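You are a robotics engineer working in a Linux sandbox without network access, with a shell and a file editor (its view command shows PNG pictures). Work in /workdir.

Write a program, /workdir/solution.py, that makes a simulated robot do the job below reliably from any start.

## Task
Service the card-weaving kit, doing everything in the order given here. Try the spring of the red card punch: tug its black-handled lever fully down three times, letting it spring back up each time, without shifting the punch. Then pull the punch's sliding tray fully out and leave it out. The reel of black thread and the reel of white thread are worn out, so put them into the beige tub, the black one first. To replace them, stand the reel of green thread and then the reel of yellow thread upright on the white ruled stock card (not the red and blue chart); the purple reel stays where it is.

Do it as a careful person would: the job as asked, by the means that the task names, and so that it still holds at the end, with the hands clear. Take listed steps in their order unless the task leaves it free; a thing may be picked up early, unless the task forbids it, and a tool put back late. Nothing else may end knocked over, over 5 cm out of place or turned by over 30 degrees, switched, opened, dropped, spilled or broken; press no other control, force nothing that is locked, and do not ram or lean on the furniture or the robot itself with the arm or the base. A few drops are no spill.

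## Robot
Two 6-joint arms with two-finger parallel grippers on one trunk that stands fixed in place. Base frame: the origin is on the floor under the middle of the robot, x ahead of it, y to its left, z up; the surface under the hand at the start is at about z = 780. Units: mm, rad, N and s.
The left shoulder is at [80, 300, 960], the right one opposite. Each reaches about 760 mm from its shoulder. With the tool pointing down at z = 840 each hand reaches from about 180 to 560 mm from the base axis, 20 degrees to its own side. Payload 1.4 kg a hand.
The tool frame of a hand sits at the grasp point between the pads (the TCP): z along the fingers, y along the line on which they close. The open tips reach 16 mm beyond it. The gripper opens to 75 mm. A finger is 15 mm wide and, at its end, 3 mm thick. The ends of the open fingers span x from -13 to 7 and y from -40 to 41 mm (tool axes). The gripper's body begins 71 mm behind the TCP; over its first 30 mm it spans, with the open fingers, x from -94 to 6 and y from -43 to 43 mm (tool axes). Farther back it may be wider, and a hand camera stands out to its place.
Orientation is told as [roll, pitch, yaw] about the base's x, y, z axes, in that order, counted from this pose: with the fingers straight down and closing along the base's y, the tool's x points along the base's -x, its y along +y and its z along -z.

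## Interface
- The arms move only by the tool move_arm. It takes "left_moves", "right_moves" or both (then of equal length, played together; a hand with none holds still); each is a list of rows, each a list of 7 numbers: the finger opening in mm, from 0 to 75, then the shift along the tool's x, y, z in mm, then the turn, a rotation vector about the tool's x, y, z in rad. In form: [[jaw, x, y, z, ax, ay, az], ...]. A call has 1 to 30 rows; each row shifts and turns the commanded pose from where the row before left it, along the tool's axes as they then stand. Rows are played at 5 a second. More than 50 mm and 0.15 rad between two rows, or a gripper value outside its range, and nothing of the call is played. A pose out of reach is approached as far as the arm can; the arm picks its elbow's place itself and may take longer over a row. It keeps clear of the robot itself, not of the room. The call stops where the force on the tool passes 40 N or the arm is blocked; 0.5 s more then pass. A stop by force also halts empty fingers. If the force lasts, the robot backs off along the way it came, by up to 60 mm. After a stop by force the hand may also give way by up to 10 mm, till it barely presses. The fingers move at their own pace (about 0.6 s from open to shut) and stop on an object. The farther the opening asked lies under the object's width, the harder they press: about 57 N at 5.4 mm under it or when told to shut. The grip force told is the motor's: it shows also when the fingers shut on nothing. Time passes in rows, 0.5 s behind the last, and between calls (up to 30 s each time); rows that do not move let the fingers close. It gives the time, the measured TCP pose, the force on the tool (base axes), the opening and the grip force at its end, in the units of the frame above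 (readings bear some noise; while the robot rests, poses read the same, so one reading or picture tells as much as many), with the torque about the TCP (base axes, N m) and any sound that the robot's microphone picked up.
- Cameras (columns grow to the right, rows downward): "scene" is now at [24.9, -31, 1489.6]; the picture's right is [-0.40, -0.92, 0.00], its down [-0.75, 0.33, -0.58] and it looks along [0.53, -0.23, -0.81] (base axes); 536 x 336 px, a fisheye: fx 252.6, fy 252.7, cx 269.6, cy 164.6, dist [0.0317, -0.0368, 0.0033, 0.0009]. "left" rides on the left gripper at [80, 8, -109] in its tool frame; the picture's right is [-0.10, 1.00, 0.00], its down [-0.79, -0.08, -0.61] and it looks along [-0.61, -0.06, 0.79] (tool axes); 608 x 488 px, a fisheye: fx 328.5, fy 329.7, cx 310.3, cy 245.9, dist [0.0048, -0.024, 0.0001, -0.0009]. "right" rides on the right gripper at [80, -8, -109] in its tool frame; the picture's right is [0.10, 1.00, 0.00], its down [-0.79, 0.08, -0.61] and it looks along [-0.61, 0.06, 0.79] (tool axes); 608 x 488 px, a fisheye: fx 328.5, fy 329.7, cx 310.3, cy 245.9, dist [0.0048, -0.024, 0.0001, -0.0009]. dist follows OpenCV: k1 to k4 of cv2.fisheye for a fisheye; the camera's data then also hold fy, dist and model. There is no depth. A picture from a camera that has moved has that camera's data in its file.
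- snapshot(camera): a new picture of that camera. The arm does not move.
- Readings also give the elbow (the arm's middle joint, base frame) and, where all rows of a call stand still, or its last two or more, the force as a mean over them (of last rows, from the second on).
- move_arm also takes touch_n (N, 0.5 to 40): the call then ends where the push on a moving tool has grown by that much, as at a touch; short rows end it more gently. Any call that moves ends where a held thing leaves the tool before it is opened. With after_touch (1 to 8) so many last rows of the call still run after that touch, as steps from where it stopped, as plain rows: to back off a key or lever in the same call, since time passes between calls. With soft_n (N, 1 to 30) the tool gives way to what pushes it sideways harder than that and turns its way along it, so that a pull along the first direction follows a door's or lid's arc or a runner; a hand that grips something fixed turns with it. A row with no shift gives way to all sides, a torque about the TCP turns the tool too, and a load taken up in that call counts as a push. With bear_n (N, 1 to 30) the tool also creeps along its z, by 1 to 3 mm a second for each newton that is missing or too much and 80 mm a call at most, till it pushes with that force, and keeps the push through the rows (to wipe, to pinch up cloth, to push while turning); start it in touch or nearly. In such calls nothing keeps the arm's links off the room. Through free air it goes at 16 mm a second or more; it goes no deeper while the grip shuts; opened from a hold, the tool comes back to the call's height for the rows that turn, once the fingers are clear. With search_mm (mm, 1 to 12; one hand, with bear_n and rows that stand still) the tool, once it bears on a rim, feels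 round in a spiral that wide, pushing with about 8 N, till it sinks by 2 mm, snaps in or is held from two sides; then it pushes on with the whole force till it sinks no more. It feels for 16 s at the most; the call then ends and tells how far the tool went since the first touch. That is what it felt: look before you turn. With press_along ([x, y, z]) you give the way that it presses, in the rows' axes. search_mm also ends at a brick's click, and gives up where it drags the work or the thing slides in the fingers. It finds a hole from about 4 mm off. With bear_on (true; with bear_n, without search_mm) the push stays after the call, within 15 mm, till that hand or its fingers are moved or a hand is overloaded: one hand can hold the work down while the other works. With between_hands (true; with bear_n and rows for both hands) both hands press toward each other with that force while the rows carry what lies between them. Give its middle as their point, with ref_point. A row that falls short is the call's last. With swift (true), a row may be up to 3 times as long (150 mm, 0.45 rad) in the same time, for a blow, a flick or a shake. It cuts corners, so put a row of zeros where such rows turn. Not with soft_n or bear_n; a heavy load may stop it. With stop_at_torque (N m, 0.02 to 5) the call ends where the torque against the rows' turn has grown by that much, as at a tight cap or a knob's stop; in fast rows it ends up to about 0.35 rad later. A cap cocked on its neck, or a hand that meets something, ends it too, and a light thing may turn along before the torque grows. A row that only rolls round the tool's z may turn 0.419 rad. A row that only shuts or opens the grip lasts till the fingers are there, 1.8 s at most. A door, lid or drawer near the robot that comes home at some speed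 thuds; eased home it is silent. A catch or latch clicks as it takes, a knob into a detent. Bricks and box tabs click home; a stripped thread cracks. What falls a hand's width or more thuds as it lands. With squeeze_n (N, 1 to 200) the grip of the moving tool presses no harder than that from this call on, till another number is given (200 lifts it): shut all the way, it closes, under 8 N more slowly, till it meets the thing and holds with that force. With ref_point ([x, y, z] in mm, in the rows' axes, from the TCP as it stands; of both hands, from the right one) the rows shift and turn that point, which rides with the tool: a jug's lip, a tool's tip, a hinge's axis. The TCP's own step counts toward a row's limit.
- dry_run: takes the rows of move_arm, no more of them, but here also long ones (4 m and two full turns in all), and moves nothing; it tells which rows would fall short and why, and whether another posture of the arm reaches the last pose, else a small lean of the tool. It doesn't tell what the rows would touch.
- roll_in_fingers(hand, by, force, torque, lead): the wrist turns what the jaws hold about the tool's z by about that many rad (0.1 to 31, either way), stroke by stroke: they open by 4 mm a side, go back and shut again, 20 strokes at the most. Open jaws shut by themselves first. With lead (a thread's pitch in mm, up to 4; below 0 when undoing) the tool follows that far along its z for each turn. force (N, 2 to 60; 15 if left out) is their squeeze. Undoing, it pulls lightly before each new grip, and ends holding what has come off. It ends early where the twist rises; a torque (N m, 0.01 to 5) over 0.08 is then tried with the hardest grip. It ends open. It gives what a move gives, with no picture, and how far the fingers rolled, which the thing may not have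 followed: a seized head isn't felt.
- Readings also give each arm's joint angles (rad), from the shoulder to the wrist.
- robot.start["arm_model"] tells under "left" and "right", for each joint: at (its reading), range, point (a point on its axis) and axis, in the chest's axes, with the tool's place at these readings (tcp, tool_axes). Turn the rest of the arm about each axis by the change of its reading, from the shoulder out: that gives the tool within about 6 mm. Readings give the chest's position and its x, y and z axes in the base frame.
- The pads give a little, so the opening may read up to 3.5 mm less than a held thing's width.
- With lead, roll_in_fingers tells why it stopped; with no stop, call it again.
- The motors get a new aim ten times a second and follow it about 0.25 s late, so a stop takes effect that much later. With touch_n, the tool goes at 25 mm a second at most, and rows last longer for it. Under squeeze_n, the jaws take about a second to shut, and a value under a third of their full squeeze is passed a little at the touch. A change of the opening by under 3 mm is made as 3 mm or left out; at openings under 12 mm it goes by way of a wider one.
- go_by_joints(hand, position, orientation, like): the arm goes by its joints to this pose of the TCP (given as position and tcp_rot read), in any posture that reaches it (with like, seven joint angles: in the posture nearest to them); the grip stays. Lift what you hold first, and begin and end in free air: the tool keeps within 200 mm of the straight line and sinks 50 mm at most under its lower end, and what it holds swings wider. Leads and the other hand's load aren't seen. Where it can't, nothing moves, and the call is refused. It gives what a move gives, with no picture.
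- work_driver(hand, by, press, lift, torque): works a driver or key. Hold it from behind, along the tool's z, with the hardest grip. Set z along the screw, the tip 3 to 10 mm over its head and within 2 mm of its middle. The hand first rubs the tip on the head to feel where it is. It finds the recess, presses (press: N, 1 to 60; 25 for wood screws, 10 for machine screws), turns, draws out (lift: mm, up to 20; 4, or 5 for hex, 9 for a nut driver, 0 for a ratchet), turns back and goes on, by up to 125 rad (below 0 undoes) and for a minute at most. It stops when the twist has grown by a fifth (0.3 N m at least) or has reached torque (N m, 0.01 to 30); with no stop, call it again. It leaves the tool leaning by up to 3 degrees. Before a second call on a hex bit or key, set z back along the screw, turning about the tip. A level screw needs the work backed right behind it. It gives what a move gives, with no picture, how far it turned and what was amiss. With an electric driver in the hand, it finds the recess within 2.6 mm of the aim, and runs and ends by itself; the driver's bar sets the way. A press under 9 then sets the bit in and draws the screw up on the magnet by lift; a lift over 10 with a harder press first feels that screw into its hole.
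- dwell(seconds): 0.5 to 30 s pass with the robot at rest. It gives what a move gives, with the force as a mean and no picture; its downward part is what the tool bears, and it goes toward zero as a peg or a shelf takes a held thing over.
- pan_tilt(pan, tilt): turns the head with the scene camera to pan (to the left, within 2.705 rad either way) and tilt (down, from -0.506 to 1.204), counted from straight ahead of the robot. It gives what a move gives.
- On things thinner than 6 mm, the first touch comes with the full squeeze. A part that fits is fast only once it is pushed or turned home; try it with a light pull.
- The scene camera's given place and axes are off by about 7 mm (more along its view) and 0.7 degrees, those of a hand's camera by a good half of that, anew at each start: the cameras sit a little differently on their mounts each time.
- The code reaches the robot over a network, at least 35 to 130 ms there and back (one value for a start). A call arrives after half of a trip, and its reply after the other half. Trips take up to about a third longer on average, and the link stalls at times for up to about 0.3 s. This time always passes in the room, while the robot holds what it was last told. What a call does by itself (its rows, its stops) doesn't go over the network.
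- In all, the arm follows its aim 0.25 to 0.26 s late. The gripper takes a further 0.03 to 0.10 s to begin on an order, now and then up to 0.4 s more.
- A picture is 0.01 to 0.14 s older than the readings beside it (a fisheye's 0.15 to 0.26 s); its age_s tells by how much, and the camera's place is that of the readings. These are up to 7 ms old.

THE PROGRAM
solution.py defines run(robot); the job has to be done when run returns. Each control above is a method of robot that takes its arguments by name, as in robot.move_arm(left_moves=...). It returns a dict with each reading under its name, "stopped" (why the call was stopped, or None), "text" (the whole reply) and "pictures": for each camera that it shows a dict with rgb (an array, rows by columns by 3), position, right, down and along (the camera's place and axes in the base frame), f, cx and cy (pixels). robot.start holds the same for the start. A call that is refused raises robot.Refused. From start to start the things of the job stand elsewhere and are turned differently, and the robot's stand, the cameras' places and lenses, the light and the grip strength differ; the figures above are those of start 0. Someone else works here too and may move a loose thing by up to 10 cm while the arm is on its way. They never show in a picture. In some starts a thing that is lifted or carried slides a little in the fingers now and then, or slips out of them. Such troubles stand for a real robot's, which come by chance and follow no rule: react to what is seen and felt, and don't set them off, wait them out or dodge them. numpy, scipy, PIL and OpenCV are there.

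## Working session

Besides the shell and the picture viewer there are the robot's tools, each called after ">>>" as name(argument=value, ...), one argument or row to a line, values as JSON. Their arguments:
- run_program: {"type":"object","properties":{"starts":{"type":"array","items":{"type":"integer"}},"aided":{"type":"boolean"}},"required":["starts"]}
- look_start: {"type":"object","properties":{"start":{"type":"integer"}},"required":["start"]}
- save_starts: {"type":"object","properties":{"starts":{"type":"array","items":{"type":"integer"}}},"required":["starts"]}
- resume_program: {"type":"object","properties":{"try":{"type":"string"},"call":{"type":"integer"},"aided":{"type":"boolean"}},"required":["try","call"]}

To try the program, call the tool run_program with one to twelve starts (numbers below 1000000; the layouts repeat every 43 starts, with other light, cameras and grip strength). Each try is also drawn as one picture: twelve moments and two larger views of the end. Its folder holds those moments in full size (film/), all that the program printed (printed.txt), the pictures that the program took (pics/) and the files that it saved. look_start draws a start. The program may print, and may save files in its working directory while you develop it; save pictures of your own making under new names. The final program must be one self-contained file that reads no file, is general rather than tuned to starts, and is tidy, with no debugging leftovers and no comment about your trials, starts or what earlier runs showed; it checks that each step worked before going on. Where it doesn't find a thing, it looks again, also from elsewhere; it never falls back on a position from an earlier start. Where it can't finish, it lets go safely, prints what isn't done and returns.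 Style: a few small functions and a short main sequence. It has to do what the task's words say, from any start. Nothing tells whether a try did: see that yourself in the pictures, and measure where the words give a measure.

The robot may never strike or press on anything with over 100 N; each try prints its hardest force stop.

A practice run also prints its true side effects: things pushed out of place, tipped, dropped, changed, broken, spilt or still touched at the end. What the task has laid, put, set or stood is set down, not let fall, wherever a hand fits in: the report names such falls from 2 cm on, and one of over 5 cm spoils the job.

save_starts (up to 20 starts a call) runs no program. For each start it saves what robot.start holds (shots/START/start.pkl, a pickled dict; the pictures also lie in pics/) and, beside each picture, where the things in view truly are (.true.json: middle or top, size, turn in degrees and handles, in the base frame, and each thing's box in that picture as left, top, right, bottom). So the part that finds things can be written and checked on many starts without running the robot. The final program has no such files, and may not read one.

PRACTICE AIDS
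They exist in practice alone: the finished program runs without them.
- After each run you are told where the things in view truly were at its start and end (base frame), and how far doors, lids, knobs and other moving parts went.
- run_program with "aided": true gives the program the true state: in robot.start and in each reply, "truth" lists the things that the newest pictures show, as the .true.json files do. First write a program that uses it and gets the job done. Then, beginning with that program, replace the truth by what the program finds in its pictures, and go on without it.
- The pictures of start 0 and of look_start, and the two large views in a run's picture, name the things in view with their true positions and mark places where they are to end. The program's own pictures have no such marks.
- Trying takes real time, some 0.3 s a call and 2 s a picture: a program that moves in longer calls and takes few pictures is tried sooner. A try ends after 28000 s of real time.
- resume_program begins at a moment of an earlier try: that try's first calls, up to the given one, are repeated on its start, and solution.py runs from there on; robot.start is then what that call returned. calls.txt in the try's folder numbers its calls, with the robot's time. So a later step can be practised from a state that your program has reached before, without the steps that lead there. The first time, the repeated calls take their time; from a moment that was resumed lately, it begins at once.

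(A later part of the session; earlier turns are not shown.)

```bash
cd /workdir && wc -l src/*.py && cat src/a_geometry.py src/b_shapes.py src/c_camera.py
```

```text
   71 src/a_geometry.py
  102 src/b_shapes.py
  142 src/c_camera.py
  208 src/d_hand.py
  139 src/e_find.py
  356 src/f_bench.py
  338 src/g_job.py
 1356 total
"""Service the card-weaving kit: try the punch, pull its tray, bin two reels and stand two new ones.

The hands calibrate themselves on the grain of the table, find things by fitting their known
shapes to the pictures, and choose every pose by its reach and its clearance. Units: mm, rad, N.
"""
import contextlib
import copy
import itertools

import cv2
import numpy as np
from scipy.spatial.transform import Rotation

TABLE = 780.0
X, Y, Z = np.eye(3)
rad = np.radians


class Failed(Exception):
    """A step that could not be done."""


# ---------------------------------------------------------------- geometry

def rigid(turn=(0, 0, 0), shift=(0, 0, 0)):
    """Poses (..., 4, 4) from rotation vectors and shifts."""
    turn, shift = np.broadcast_arrays(np.asarray(turn, float), np.asarray(shift, float))
    pose = np.zeros(turn.shape[:-1] + (4, 4))
    pose[..., :3, :3] = Rotation.from_rotvec(np.array(turn.reshape(-1, 3))).as_matrix().reshape(turn.shape + (3,))
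    pose[..., :3, 3], pose[..., 3, 3] = shift, 1
    return pose


def about(axis, angle):
    return rigid(np.multiply.outer(angle, axis))


def carry(pose, points):
    """Points (n, 3) of a pose's frame in its parent frame."""
    return points @ pose[..., :3, :3].swapaxes(-1, -2) + pose[..., None, :3, 3]


def place(pose):
    return pose[..., :3, 3]


def between(a, b):
    """Shift and turn from pose a to pose b, in a's axes."""
    step = np.linalg.inv(a) @ b
    return place(step), Rotation.from_matrix(step[..., :3, :3]).as_rotvec()


def length(v):
    return np.sqrt(np.einsum("...i,...i", v, v))


def bearing(v):
    return np.arctan2(v[..., 1], v[..., 0])


def wrap(angle):
    return (angle + np.pi) % (2 * np.pi) - np.pi


def grid(*axes):
    return np.stack(np.meshgrid(*axes, indexing="ij"), -1).reshape(-1, len(axes)).astype(float)


def attitude(yaw, tilt, lean=0.0):
    """Tool axes: fingers down, tilted towards the heading yaw, then leant sideways."""
    return about(Z, yaw) @ about(X, lean) @ about(Y, np.pi - np.asarray(tilt))


# ---------------------------------------------------------------- solid shapes

LEVER_PIVOT, LEVER_UP, HANDLE = (120, 0, 83), rad(40.4), 160.0
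LEVER_TRAVEL = rad(29.3)  # with the tray in
TAB, TRAY_TRAVEL = np.array([-25.0, 0, 33]), 120.0
REELS = ("black", "white", "green", "yellow", "purple")
REEL_RADIUS, REEL_HALF = 14.0, 21.5


def lever_frame(pulled):
    """The lever in the punch's frame, its handle along -x."""
    return rigid(shift=LEVER_PIVOT) @ about(Y, LEVER_UP - np.asarray(pulled))


def outside(excess):
    return length(np.maximum(excess, 0)) + np.minimum(excess.max(-1), 0)


def box_gap(p, middle, half):
    return outside(np.abs(p - middle) - half)


def wall_gap(p, foot, rim, height):
    """Distance to the wall of a round vessel."""
    v, wall = np.stack([length(p[..., :2]) - foot, p[..., 2]], -1), np.array([rim - foot, height])
    return length(v - np.clip(v @ wall / (wall @ wall), 0, 1)[..., None] * wall) - 2


def reel_gap(p):
    return outside(np.stack([length(p[..., :2]) - REEL_RADIUS, np.abs(p[..., 2]) - REEL_HALF], -1))


SOLIDS = {
    "punch": lambda p: np.minimum.reduce([box_gap(p, (0, 0, 7.5), (150, 55, 7.5)),
                                          box_gap(p, (75, 0, 30), (75, 54, 30)),
                                          box_gap(p, (116, 0, 77), (18, 16, 18))]),
    "lever": lambda p: box_gap(p, (-96, 0, 0), (96, 18, 9)),
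    "tray": lambda p: np.minimum(box_gap(p, (0, 0, 0), (3, 17, 14)), box_gap(p, (70, 0, -12), (60, 43, 3))),
    "tub": lambda p: wall_gap(p, 49, 60.5, 94),
    "dish": lambda p: wall_gap(p, 32, 46.5, 32),
    **dict.fromkeys(("gripped", "binned"), lambda p: 2 * reel_gap(p)),  # these need only half the room
    **dict.fromkeys((*REELS, "snag"), reel_gap),
}


def gaps(things, poses, balls):
    """Distances (1 + things, n) from a body of balls (x, y, z, radius) at n poses to the table and each thing."""
    points = carry(poses, balls[:, :3]).astype(np.float32)
    found = [points[..., 2] - TABLE]
    for name in things.keys() & SOLIDS.keys():
        local = (points - np.float32(place(things[name]))) @ np.float32(things[name][:3, :3])
        near = length(local) < balls[:, 3] + (100 if name in REELS else 240)
        found.append(np.full(near.shape, 99, np.float32))
        found[-1][near] = SOLIDS[name](local[near])
    return (np.array(found) - np.float32(balls[:, 3])).min(-1)


def crowding(clear, room):
    """The cost of clearances (things, n) that are less than the room wanted."""
    return np.where(clear > 0, (8 * np.maximum(1 - clear / room, 0)) ** 2, np.inf).sum(0)


def without(things, name):
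    return {key: pose for key, pose in things.items() if key != name}


def hand_parts(jaw):
    """Points on the two fingers and the palm, in the tool's frame."""
    z, across, out = np.vstack([grid(np.arange(16, -72, -4), [0, 1], [0, 1]), grid(np.arange(16, -20, -5), [0.5], [0, 1])]).T
    back = np.interp(-z, [-16, 2, 44, 55, 71], [-5, -21, -50, -62, -94])
    thick = np.interp(-z, [-16, 10, 55], [2.5, 7, 23])
    finger = np.c_[6 + (back - 6) * across, jaw / 2 + thick * out, z]
    return finger, finger * [1, -1, 1], grid(np.linspace(-94, 6, 6), np.linspace(-45, 45, 5), [-69, -101])


def hand_balls(jaw):
    """The whole hand, with its camera, stalk and wrist, as balls in the tool's frame."""
    points = np.vstack(hand_parts(jaw))
    stalk = [(x, 0, -112, 7) for x in range(-10, 80, 10)] + [(84, 0, -113, 21)]
    wrist = [(-44, 0, z, 34) for z in range(-110, -250, -30)] + [(-95, 0, -185, 38)]
    return np.vstack([np.c_[points, np.zeros(len(points))], stalk, wrist])


def ring(radius, z, count=12):
    angle = np.arange(count) * 2 * np.pi / count
    return np.c_[radius * np.cos(angle), radius * np.sin(angle), np.full(count, z)]


REEL_BALLS = np.c_[np.vstack([ring(REEL_RADIUS, z) for z in (-REEL_HALF, 0, REEL_HALF)]), np.zeros(36)]


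def staves(foot, rim, height):
    """The wall of a round vessel, as flat pieces."""
    edges = np.stack([ring(foot, 0, 16), ring(rim, height, 16)], 1)
    return list(np.concatenate([edges, np.roll(edges, 1, 0)], 1))


# The corners of the convex pieces with which things block the view.
PIECES = {"tub": staves(50, 62, 95), "dish": staves(33, 47.5, 33), "punch": [grid([0, 150], [-54, 54], [0, 60])],
          **dict.fromkeys(REELS, [REEL_BALLS[:, :3]])}


# ---------------------------------------------------------------- pictures

# Ranges of log brightness, log red/green, log blue/green and log roughness, each counted from the table's.
COLOURS = {
    "smooth": [(-9, 9), (-9, 9), (-9, 9), (-9, -0.75)],
    "white": [(0.55, 3), (-0.22, -0.06), (0.04, 0.26)],
    "grey": [(-0.35, 3), (-0.22, -0.08), (0.06, 0.26)],
    "pale": [(-0.1, 3), (-0.22, 0.02), (-0.04, 0.26)],
    "beige": [(-0.25, 0.9), (-0.2, -0.06), (-0.08, 0.16)],
    "black": [(-4, -0.7), (-0.25, 0.3), (0.0, 0.35)],
    "dark": [(-4, -0.2), (-0.3, 0.3), (0.08, 0.4)],
    "red": [(-1, 0.8), (0.3, 0.8), (-0.1, 0.25)],
    "green": [(-1.6, 0.6), (-1.2, -0.45), (-0.8, -0.15)],
    "yellow": [(-1, 1), (-0.15, 0.25), (-2.2, -0.8)],
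    "purple": [(-1.3, 0.4), (0.12, 0.5), (0.5, 1.3)],
}


def blur(image, width):
    return cv2.GaussianBlur(image, (0, 0), width)


def camera_pose(picture):
    axes = np.transpose([picture["right"], picture["down"], picture["along"]])
    return rigid(Rotation.from_matrix(axes).as_rotvec(), picture["position"])


class View:
    """A picture with its fisheye lens and its camera's pose."""

    def __init__(self, picture):
        self.rgb, self.pose = np.ascontiguousarray(picture["rgb"]), camera_pose(picture)
        self.focal = np.array([picture["f"], picture.get("fy", picture["f"])], np.float32)
        self.centre = np.array([picture["cx"], picture["cy"]], np.float32)
        self.dist = [float(k) for k in picture.get("dist", (0, 0, 0, 0))]
        self.free, self.depth = np.ones(self.rgb.shape[:2], np.uint8), None

    def pixels(self, points, pose=None):
        """Where points show; far outside the picture if they lie beyond the lens's field."""
        pose = (self.pose if pose is None else pose).astype(np.float32)
        p = (np.asarray(points, np.float32) - place(pose)) @ pose[:3, :3]
        off = np.hypot(p[..., 0], p[..., 1]) + 1e-6
        angle = np.arctan2(off, p[..., 2])
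        (k1, k2, k3, k4), a = self.dist, angle * angle
        bent = np.where(angle < 1.0, angle * (1 + a * (k1 + a * (k2 + a * (k3 + a * k4)))), 9)
        return p[..., :2] * (bent / off)[..., None] * self.focal + self.centre

    def read(self, image, points):
        """An image's values at points (m, n, 3), NaN where they are out of sight."""
        return cv2.remap(image, self.pixels(points), None, cv2.INTER_LINEAR, borderValue=(np.nan,) * 4)

    def paint(self, image, points, value, margin):
        """Fill the outline of a convex body in an image."""
        uv = self.pixels(points)
        uv = uv[length(uv - self.centre) < 2 * self.focal[0]]
        if len(uv) > 2:
            hull = cv2.convexHull(np.round(uv).astype(np.int32))
            cv2.fillConvexPoly(image, hull, value)
            cv2.polylines(image, [hull], True, value, 2 * margin + 1)

    def behind(self, things):
        """A copy of the view that knows how far one can see past the given things."""
        view = copy.copy(self)
        view.depth = np.full(self.free.shape, 1e4, np.float32)
        pieces = [carry(pose, piece) for name, pose in things.items() for piece in PIECES.get(name, ())]
        depths = [length(piece.mean(0) - place(self.pose)) for piece in pieces]
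        for index in np.argsort(depths)[::-1]:
            self.paint(view.depth, pieces[index], depths[index] + 5, 1)
        return view

    def find_tones(self, reach):
        """Take the colours relative to the table's; reach is the distance up to which the view is trusted."""
        logs = np.log(self.rgb.astype(np.float32) + 6)
        grey = logs.mean(2)
        rough = np.log(blur(np.abs(blur(grey, 1.2) - blur(grey, 3)), 2.5) + 0.002)
        tones = np.dstack([grey, logs[..., 0] - logs[..., 1], logs[..., 2] - logs[..., 1], rough])
        tones[self.free == 0] = np.nan
        middle, steps = place(self.pose) + reach / 2 * self.pose[:3, 2], np.linspace(-reach, reach, 80)
        table = self.read(tones, grid(middle[0] + steps, middle[1] + steps, [TABLE])[None])[0]
        self.tones, self.range, self.matches = tones - np.nanmedian(table, 0), reach, {}

    def match(self, colour):
        """How well each pixel fits a colour, from 0 to 1."""
        if colour not in self.matches:
            low, high = np.float32(COLOURS[colour]).T
            tones, margins = self.tones[..., :len(low)], np.float32([0.25, 0.05, 0.07, 0.35])[:len(low)]
            beyond = np.maximum(low - tones, tones - high) / margins
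            self.matches[colour] = np.clip(1 - beyond.max(2), 0, 1)
        return self.matches[colour]

    def find_grain(self):
        """Features of the table's grain, found in a plan view: places, descriptors and camera rays."""
        middle = place(self.pose) + 150 * self.pose[:3, 2]
        steps = np.arange(-320.0, 320)
        plane = grid(middle[0] + steps, middle[1] + steps, [TABLE]).reshape(640, 640, 3)
        grey = np.log(self.rgb.mean(2, dtype=np.float32) + 8)
        seen = self.read(self.free.astype(np.float32), plane) == 1
        seen &= length(plane - place(self.pose)) < 2.8 * (self.pose[2, 3] - TABLE)
        plan = np.nan_to_num(self.read(grey, plane), nan=float(grey.mean()))
        plan = np.clip(128 + 400 * (plan - blur(plan, 12)), 0, 255).astype(np.uint8)
        sift = cv2.SIFT_create(1500, contrastThreshold=0.03, edgeThreshold=20, enable_precise_upscale=True)
        keys = sift.detect(plan, cv2.erode(seen.astype(np.uint8), np.ones((9, 9))))
        keys = [cv2.KeyPoint(*k.pt, k.size, 0, 0, k.octave) for k in {k.pt: k for k in keys}.values()]
        keys, self.marks = sift.compute(plan, keys)
        self.spots = np.array([plane[0, 0] + (k.pt[1], k.pt[0], 0) for k in keys]).reshape(-1, 3)
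        self.rays = (self.spots - place(self.pose)) @ self.pose[:3, :3]


def shared_grain(a, b):
    """Camera rays of up to 40 spots of the table that two views share."""
    if min(len(a.spots), len(b.spots)) < 20:
        return None
    near = (length(a.spots[:, None, :2] - b.spots[None, :, :2]) < 60).astype(np.uint8)
    found = cv2.BFMatcher().knnMatch(a.marks, b.marks, 2, mask=near)
    pairs = np.array([(m[0].queryIdx, m[0].trainIdx) for m in found
                      if len(m) == 2 and m[0].distance < 0.8 * m[1].distance])
    if len(pairs) < 25:
        return None
    _, fits = cv2.findHomography(a.spots[pairs[:, 0], :2], b.spots[pairs[:, 1], :2], cv2.RANSAC, 1.5)
    if fits is None or fits.sum() < 25:
        return None
    pairs = pairs[fits[:, 0] > 0]
    pairs = pairs[::len(pairs) // 40 + 1]
    return a.rays[pairs[:, 0]], b.rays[pairs[:, 1]]


def on_table(pose, rays):
    rays = rays @ pose[:3, :3].T
    return place(pose) + rays * (TABLE - pose[2, 3]) / rays[:, 2:]


def find_fingertip(views, expected):
    """The pixel of an open fingertip: the top of what stays dark in all the views."""
    corner = np.round(expected).astype(int) - 25
    crops = [v.rgb[corner[1]:corner[1] + 60, corner[0]:corner[0] + 50].mean(2) for v in views]
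    grey = cv2.resize(np.percentile(crops, 70, axis=0), None, fx=4, fy=4, interpolation=cv2.INTER_CUBIC)
    dark = grey < (np.percentile(grey, 4) + np.median(grey[:60])) / 2
    _, labels, stats, _ = cv2.connectedComponentsWithStats(dark.astype(np.uint8))
    rows, columns = np.nonzero(labels == 1 + stats[1:, cv2.CC_STAT_AREA].argmax())
    return corner + (np.array([columns[rows < rows.min() + 8].mean(), rows.min()]) + 0.5) / 4 - 0.5
```

```bash
cd /workdir && cat src/d_hand.py src/e_find.py
```

```text
# ---------------------------------------------------------------- arms

JOINTS = [0, 1, 3, 4, 5, 6]
OPEN, TOUCH = 75.0, 6.5
FINGERTIPS = np.array([[4.3, -39.6, 16.0], [4.3, 39.6, 16.0]])
# Likely size of the errors of: joint readings, arm base (turn, shift), tool length, camera mount (turn, shift).
ERROR_SIZES = np.r_[rad([0.8, 0.4, 0.6, 3.5, 3.5, 3.5]), rad([0.3, 0.4, 0.1]), [25, 15, 8], [2, 2, 4],
                    rad([0.3] * 3), [4] * 3]
SAG, BACKLASH = np.r_[0, rad(0.55), np.zeros(19)], rad(0.14)
STIFFNESS = np.array([1e5, 1e5, 1e5, 1.3e4, 1.3e4, 1.3e4])  # of the joints, N mm per rad
FRICTION = np.array([3.5, 11, 6, 5.5, 5.5, 5]) / 1000  # by how much they trail their aim
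LONGEST_LEAD = 0.158  # an aim much farther ahead of a joint counts as a blocked arm


class Hand:
    """One arm: its kinematics, corrected by the errors found from its camera, and its moves."""

    def __init__(self, robot, side):
        start, model = robot.start, robot.start["arm_model"][side]
        chest = rigid(Rotation.from_matrix(np.transpose(start["chest axes"])).as_rotvec(), start["chest position"])
        self.robot, self.side, self.reading, self.slack = robot, side, start, np.zeros(6)
        self.at, self.limits = np.array(model["at"])[JOINTS], np.array(model["range"])[JOINTS]
        self.limits += [0.06, -0.06]
        self.limits[2, 0] = 0.56  # short of the stretched elbow
        self.points = carry(chest, np.array(model["point"])[JOINTS])
        self.axes = np.array(model["axis"])[JOINTS] @ chest[:3, :3].T
        self.tool_at = chest @ rigid(Rotation.from_matrix(np.transpose(model["tool_axes"])).as_rotvec(), model["tcp"])
        self.mount = np.linalg.inv(self.nominal(self.q)) @ camera_pose(start["pictures"][side])
        self.errors, self.aim = SAG, self.q
        self.jaw, self.tips = OPEN, None
        self.held = self.load = self.way_back = None  # of a reel: its name, its pose in the tool's frame, its old place

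    def told(self, name):
        return np.array(self.reading[f"{self.side}_{name}"])

    @property
    def q(self):
        return self.told("joint angles")[JOINTS] + self.slack

    def links(self, q):
        steps = rigid(self.axes * (q - self.at)[..., None], self.points) @ rigid(shift=-self.points)
        return list(itertools.accumulate(np.moveaxis(steps, -3, 0), np.matmul))

    def nominal(self, q):
        """The tool's pose as the robot reckons it."""
        return self.links(q)[-1] @ self.tool_at

    def base(self):
        return rigid(self.errors[6:9], self.points[0] + self.errors[9:12]) @ rigid(shift=-self.points[0])

    def tool(self, q=None):
        """The tool's true pose."""
        q = self.q if q is None else q
        return self.base() @ self.nominal(q + self.errors[:6]) @ rigid(shift=self.errors[12:15])

    def lens(self):
        """The camera's true pose in the tool's frame."""
        return self.mount @ rigid(self.errors[15:18], self.errors[18:21])

    def heading(self, point):
        return bearing(point - self.points[0])

    def solve(self, poses):
        """Joint readings that give true tool poses (n, 4, 4), and which of them are in reach."""
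        goals = np.linalg.inv(self.base()) @ poses @ rigid(shift=-self.errors[12:15])
        q = np.tile(self.at, (len(goals), 1))
        q[:, 0] = self.axes[0, 2] * self.heading(place(goals))
        q[:, 5] = 0
        for _ in range(16):
            links = np.stack(self.links(q + self.errors[:6]), 1)
            now = links[:, -1] @ self.tool_at
            shift, turn = between(now, goals)
            axes = np.einsum("njab,jb->nja", links[..., :3, :3], self.axes)
            arms = place(now)[:, None] - np.einsum("njab,jb->nja", links[..., :3, :3], self.points) - place(links)
            effect = np.concatenate([np.cross(axes, arms) @ now[:, :3, :3], 200 * axes @ now[:, :3, :3]], 2)
            miss = np.c_[shift, 200 * turn]
            for _ in range(2):  # the second time without the joints that are held by their limits
                step = np.linalg.solve(effect @ effect.swapaxes(1, 2) + 25 * np.eye(6), effect @ miss[..., None])[..., 0]
                effect *= (np.clip(q + step, *self.limits.T) != q)[..., None]
            q = np.clip(q + step / np.maximum(1, np.abs(step).max(1, keepdims=True) / 0.4), *self.limits.T)
        return q, length(miss) < 0.5

    def strain(self, q):
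        """The cost of postures near the joints' limits, or near the stretched elbow, where the arm wavers."""
        margin = np.minimum(q - self.limits[:, 0], self.limits[:, 1] - q).min(1)
        return 20 * np.maximum(0.2 - margin, 0) + (np.maximum(0.8 - q[:, 2], 0) / 0.06) ** 2

    def room(self, things, poses):
        """Clearance of the hand, with what it holds, at tool poses."""
        room = gaps(things, poses, hand_balls(self.jaw)).min(0)
        return room if self.load is None else np.minimum(room, gaps(things, poses @ self.load, REEL_BALLS).min(0))

    def play(self, path, **options):
        """Command a row for each set of joint angles."""
        poses = self.nominal(np.vstack([self.aim, path]))
        rows = np.c_[(np.full(len(path), self.jaw), *between(poses[:-1], poses[1:]))].tolist()
        for first in range(0, len(rows), 30):
            before = self.q
            self.reading = self.robot.move_arm(**{f"{self.side}_moves": rows[first:first + 30]}, **options)
            self.slack[0] = np.clip(self.slack[0] + before[0] - self.q[0], -BACKLASH, BACKLASH)
            if self.reading["stopped"]:
                self.aim = self.q
                raise Failed(f"the {self.side} arm stopped: {self.reading['stopped']}")
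        self.aim = np.array(path[-1])

    def settle(self):
        """Forget an aim that the arm is plainly not following; the robot resets it where it falls short."""
        if np.abs(self.aim - self.q).max() > 0.035:
            self.aim = self.q

    def glide(self, way, pace=40.0, rest=0):
        """Ease through joint waypoints at up to pace mm a row, then rest for some rows."""
        way = np.vstack([self.aim, way])
        fine = np.vstack([np.linspace(a, b, 10, endpoint=False) for a, b in zip(way, way[1:])] + [way[-1]])
        poses = self.nominal(fine)
        shift, turn = between(poses[:-1], poses[1:])
        done = np.r_[0, np.cumsum(np.maximum(length(shift), 320 * length(turn)) + 1e-6)]
        count = int(done[-1] / pace) + 3
        stops = np.cumsum(np.minimum(np.minimum(np.arange(count), np.arange(count)[::-1]) + 1, 3))
        stops = np.r_[stops / stops[-1], np.ones(rest)] * done[-1]
        self.play(np.transpose([np.interp(stops, done, joint) for joint in fine.T]))

    def steer(self, pose, within=np.inf):
        """Make a short move to a tool pose, then take up what friction leaves till the hand is within so many mm."""
        q = self.solve(pose[None])[0][0]
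        for _ in range(7):
            self.settle()
            self.glide([self.aim + q - self.q], pace=12, rest=2)
            shift, turn = between(self.tool(), self.tool(q))
            if length(shift) < within and length(turn) < within / 60 or self.borne() > TOUCH:
                break

    def follow(self, path, within):
        """Come down a path, most exactly at its end. Returns whether it got there without bearing on something."""
        for left, pose in zip(range(len(path), 0, -1), path):
            self.steer(pose, within * min(left, 3))
            if self.borne() > TOUCH:
                return False
        return True

    def haul(self, pose, force, direction, point=(0, 0, 0)):
        """Draw what is gripped to a pose, with a force that acts at a point of the tool's frame.

        Returns how many N it lacked in a direction.
        """
        q, point = self.solve(pose[None])[0][0], rigid(shift=point)
        levers = place((self.tool(q + 1e-4 * np.eye(6)) - self.tool(q)) @ point) / 1e-4
        lead = q - self.q + levers @ force / STIFFNESS + FRICTION * np.tanh((q - self.q) / 0.01)
        self.glide([self.q + lead / max(1, np.abs(lead).max() / LONGEST_LEAD)], 12)
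        return place((pose - self.tool()) @ point) @ direction / ((levers @ direction) ** 2 / STIFFNESS).sum()

    def borne(self):
        return self.told("wrist_force")[2]

    def grip(self, jaw, force=30):
        """Set the fingers; returns their opening."""
        self.jaw = min(float(jaw), OPEN)
        self.play([self.aim] * 5, squeeze_n=force)
        return self.width()

    def width(self):
        return float(self.told("gripper_width"))

    def check_load(self):
        if self.held and self.width() < 18:
            raise Failed(f"the {self.held} reel has left the fingers")

    def view(self):
        """A picture from the hand at rest."""
        self.reading = self.robot.dwell(seconds=0.5)
        view = View(self.robot.snapshot(camera=self.side)["pictures"][self.side])
        view.hand, view.q, view.pose = self, self.q, self.tool() @ self.lens()
        for part in hand_parts(self.width()):
            view.paint(view.free, carry(self.tool(), part), 0, 4)
        view.free[int(view.pixels(carry(self.tool(), np.array([[6.0, 0, -72]])))[0, 1]):] = 0
        return view


def calibrate(hand, views, ties):
    """Fit the arm's errors so that its views agree on the table's grain and show the fingertips where they are.

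    The hand is turned by some degrees from how it is read, but its place at the start is read well.
    """
    own = [v for v in views if v.hand is hand]
    ties = [tie for tie in ties if hand in (tie[0].hand, tie[1].hand)]

    def misfits(scaled):
        hand.errors = SAG + scaled * ERROR_SIZES
        for view, pose in zip(own, hand.tool(np.array([v.q for v in own])) @ hand.lens()):
            view.pose = pose
        parts = [np.zeros((0, 2))]
        for a, b, rays_a, rays_b in ties:
            here, there = on_table(a.pose, rays_a), on_table(b.pose, rays_b)
            spread = 0.008 * (length(here - place(a.pose)) + length(there - place(b.pose)))
            parts.append((here - there)[:, :2] / spread[:, None])
        tips = [] if hand.tips is None else 2 * (own[0].pixels(FINGERTIPS, hand.lens()) - hand.tips).ravel()
        return np.vstack(parts), np.r_[scaled, tips, place(hand.tool(hand.at) - hand.tool_at) / 3]

    scaled = (hand.errors - SAG) / ERROR_SIZES
    for outlier in (8, 4, 2, 1, 1, 1):
        apart, rest = misfits(scaled)
        weight = 1 / (1 + (length(apart)[:, None] / outlier) ** 2)
        slopes = [np.r_[(weight * (a - apart)).ravel(), r - rest] / 0.01
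                  for a, r in map(misfits, scaled + 0.01 * np.eye(len(scaled)))]
        scaled = scaled - np.linalg.lstsq(np.transpose(slopes), np.r_[(weight * apart).ravel(), rest], rcond=None)[0]
    misfits(scaled)


# ---------------------------------------------------------------- finding things

def outline(half_x, half_y, z, count=5):
    """Points along a rectangle's edges and their outward directions."""
    along = np.linspace(-0.9, 0.9, count)
    points = np.vstack([grid([-1, 1], along, [1]), grid(along, [-1, 1], [1])])
    return points * (half_x, half_y, z), np.trunc(points) * (1, 1, 0)


def rings(*sizes, count=12):
    """Points on circles (radius, z) and their outward directions."""
    return np.vstack([ring(*size, count) for size in sizes]), np.tile(ring(1, 0, count), (len(sizes), 1))


def reel_pattern(colour, flange="white"):
    ends = np.repeat([Z, -Z], 8, 0)
    face, out = rings((9, REEL_HALF), (9, -REEL_HALF), count=8)
    return [(flange, face, ends), ("brighter", face - 8.2 * out, ends, face - 1.5 * out),
            (colour, *rings((12.3, -12), (12.3, 0), (12.3, 12))),
            ("brighter", np.vstack([face + 6.5 * out, face - 7 * out]), np.vstack([ends, ends]),
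             np.vstack([face + 3.5 * out, face - 4 * out]))]


def vessel_pattern(colour, rim, height, *walls):
    lip, out = rings((rim, height), count=48)
    wall, facing = rings(*walls)
    return [(colour, wall - 3 * facing, 0.5 * Z - facing), ("not " + colour, (lip + 6 * out)[::2], -out[::2]),
            (colour, wall, facing + 0.3 * Z), ("rim", lip + 2 * out, Z, lip - 1.5 * out)]


def tub_pattern():
    wall, facing = rings((57, 68), (54, 45))
    smooth = ("smooth", np.vstack([wall - 3 * facing, wall]), np.vstack([0.5 * Z - facing, facing - 0.1 * Z]))
    return vessel_pattern("beige", 62, 95, (60, 85), (57, 62)) + [smooth]


def card_pattern():
    edge, out = outline(63.5, 38, 0)
    return [("white", grid([-45, 0, 45], [-22, 22], [0]), Z), ("not white", edge + 10 * out, Z),
            ("white", edge - 8 * out, Z), ("brighter", edge + 2 * out, Z, edge - 2 * out)]


def punch_pattern():
    bed, out = outline(75, 55, 15)
    top, free = outline(71, 52, 60)[0] + 75 * X, out[:, 0] < 1
    bed, side, up = bed[free] - 75 * X, out[free], np.tile(Z, (len(top), 1))
    return [("red", np.vstack([grid([-125, -50], [-35, 35], [15]), grid([25, 80], [-35, 35], [60])]), Z),
            ("not red", np.vstack([bed + 18 * side, (top + 18 * out)[out[:, 0] > -1]]), Z),
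            ("red", np.vstack([bed - 13 * Z, bed - 3 * side, top - 3 * out]),
             np.vstack([side + 0.4 * Z, up[free], up])),
            ("not red", np.vstack([bed + 2 * side, bed + 2 * side - 15 * Z]), np.vstack([-side, side]) + 0.4 * Z),
            ("black", TAB + grid([-3], [-12, 0, 12], [-8, 0, 8]), Z - X)]


# Terms: (what is expected, at which points, facing which way[, points to compare them with]).
PATTERNS = {
    "punch": punch_pattern(),
    "lever": [("dark", grid(np.linspace(-180, -130, 6), [-10, 0, 10], [-6, 0, 6]), -X),
              ("not dark", grid([-180, -165], [-10, 0, 10], [-17, -13, 13, 17]), -X)],
    "tray": [("dark", np.vstack([grid([-3], [-14, 0, 14], [-12, 0, 10]), grid([1], [-14, 0, 14], [13])]), Z - X),
             ("not dark", np.vstack([grid([-3], [-20, 20], [-9, 0, 9]), grid([-4], [-10, 0, 10], [-18]),
                                     grid([5], [-10, 0, 10], [16])]), Z - X)],
    "tub": tub_pattern(),
    "dish": vessel_pattern("grey", 47.5, 33, (46, 28), (43, 20)),
    "card": card_pattern(),
    **{name: reel_pattern("grey" if name == "white" else name) for name in REELS},
    # Milder patterns for things whose place is about known: the tray may be out, a reel in shade.
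    "known punch": punch_pattern()[1:-1],
    **{"known " + name: reel_pattern("pale" if name == "white" else name, "pale") for name in REELS},
}


def contrast(kind, outer, inner):
    """How clearly pairs of tones (poses, pairs, 4) show a bright inner side, or a rim that runs along the pairs."""
    if kind == "brighter":
        return np.tanh(2 * np.maximum(inner - outer, 0)[..., 0])
    across, along = (length((inner - other) * (6, 15, 15, 0)) for other in (outer, np.roll(inner, 1, 1)))
    return np.tanh(np.maximum(across - 2 * along, 0))


def agreement(views, poses, kind, points, facing, others=None):
    """How well the views bear out one term of a pattern at each pose, from 0 to 1."""
    total, seen = np.full(len(poses), 0.02), np.full(len(poses), 0.08)
    facing, size = np.broadcast_to(facing, points.shape), length(points).max()
    for view in views:
        offset = place(view.pose) - place(poses)
        near = np.flatnonzero((length(offset) < 2 * view.range) & (size - offset @ view.pose[:3, 2] > 0.6 * length(offset)))
        for part in np.array_split(near, len(near) // 8000 + 1) if len(near) else ():
            eye, here = np.einsum("na,nab->nb", offset[part], poses[part, :3, :3]), carry(poses[part], points)
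            if others is None:
                value = view.read(view.match(kind.split()[-1]), here)
                value = 1 - value if kind.startswith("not") else value
            else:
                value = contrast(kind, view.read(view.tones, here), view.read(view.tones, carry(poses[part], others)))
            distance = length(eye[:, None] - points)
            weight = (eye @ facing.T - (points * facing).sum(1) > 0.25 * distance) & np.isfinite(value)
            if view.depth is not None:
                weight &= distance < view.read(view.depth, here)
            weight = weight / (0.5 + np.square(np.square(distance / view.range)))
            total[part] += (weight * np.nan_to_num(value)).mean(1)
            seen[part] += weight.mean(1)
    return total / seen


def rate(name, views, poses):
    """The poses that best fit a thing's pattern, best first, and their scores; poor ones drop out term by term."""
    terms = np.zeros((len(poses), 0))
    for term in PATTERNS[name]:
        terms = np.c_[terms, agreement(views, poses, *term)]
        scores = np.exp(np.log(terms + 0.1).mean(1)) - 0.1
        best = np.argsort(-scores)[:max(300, len(poses) // 6)]
        poses, terms, scores = poses[best], terms[best], scores[best]
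    return poses, np.minimum(scores, terms.min(1) + 0.3)


def best(name, views, poses):
    poses, scores = rate(name, views, poses)
    return poses[0], scores[0]


def fit(name, views, poses, turn, shift, loyalty=0.0):
    """The best pose near the given ones, and its score.

    turn and shift are the first steps about the base's axes; loyalty is the score that it costs to leave
    the first pose by a mm, which holds a fit still where the views tell little.
    """
    dice, points, first = np.random.default_rng(0), PATTERNS[name][0][1], poses[0]
    for size in 0.7 ** np.arange(8):
        poses, scores = rate(name, views, poses)
        drift = length(carry(poses - first, points)).mean(1) if loyalty else 0
        order = np.argsort(loyalty * drift - scores)[:int(40 * size) + 6]
        pose, score = poses[order[0]], scores[order[0]]
        seeds, steps = poses[order[np.arange(200) % len(order)]], size * dice.normal(size=(2, 200, 3))
        tries = rigid(steps[0] * turn, place(seeds) + steps[1] * shift) @ rigid(shift=-place(seeds)) @ seeds
        poses = np.vstack([poses[order], tries])
    mistaken = name in REELS and any(best(other, views, pose[None])[1] > score + 0.01 for other in REELS)
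    return pose, 0.0 if mistaken else score
```

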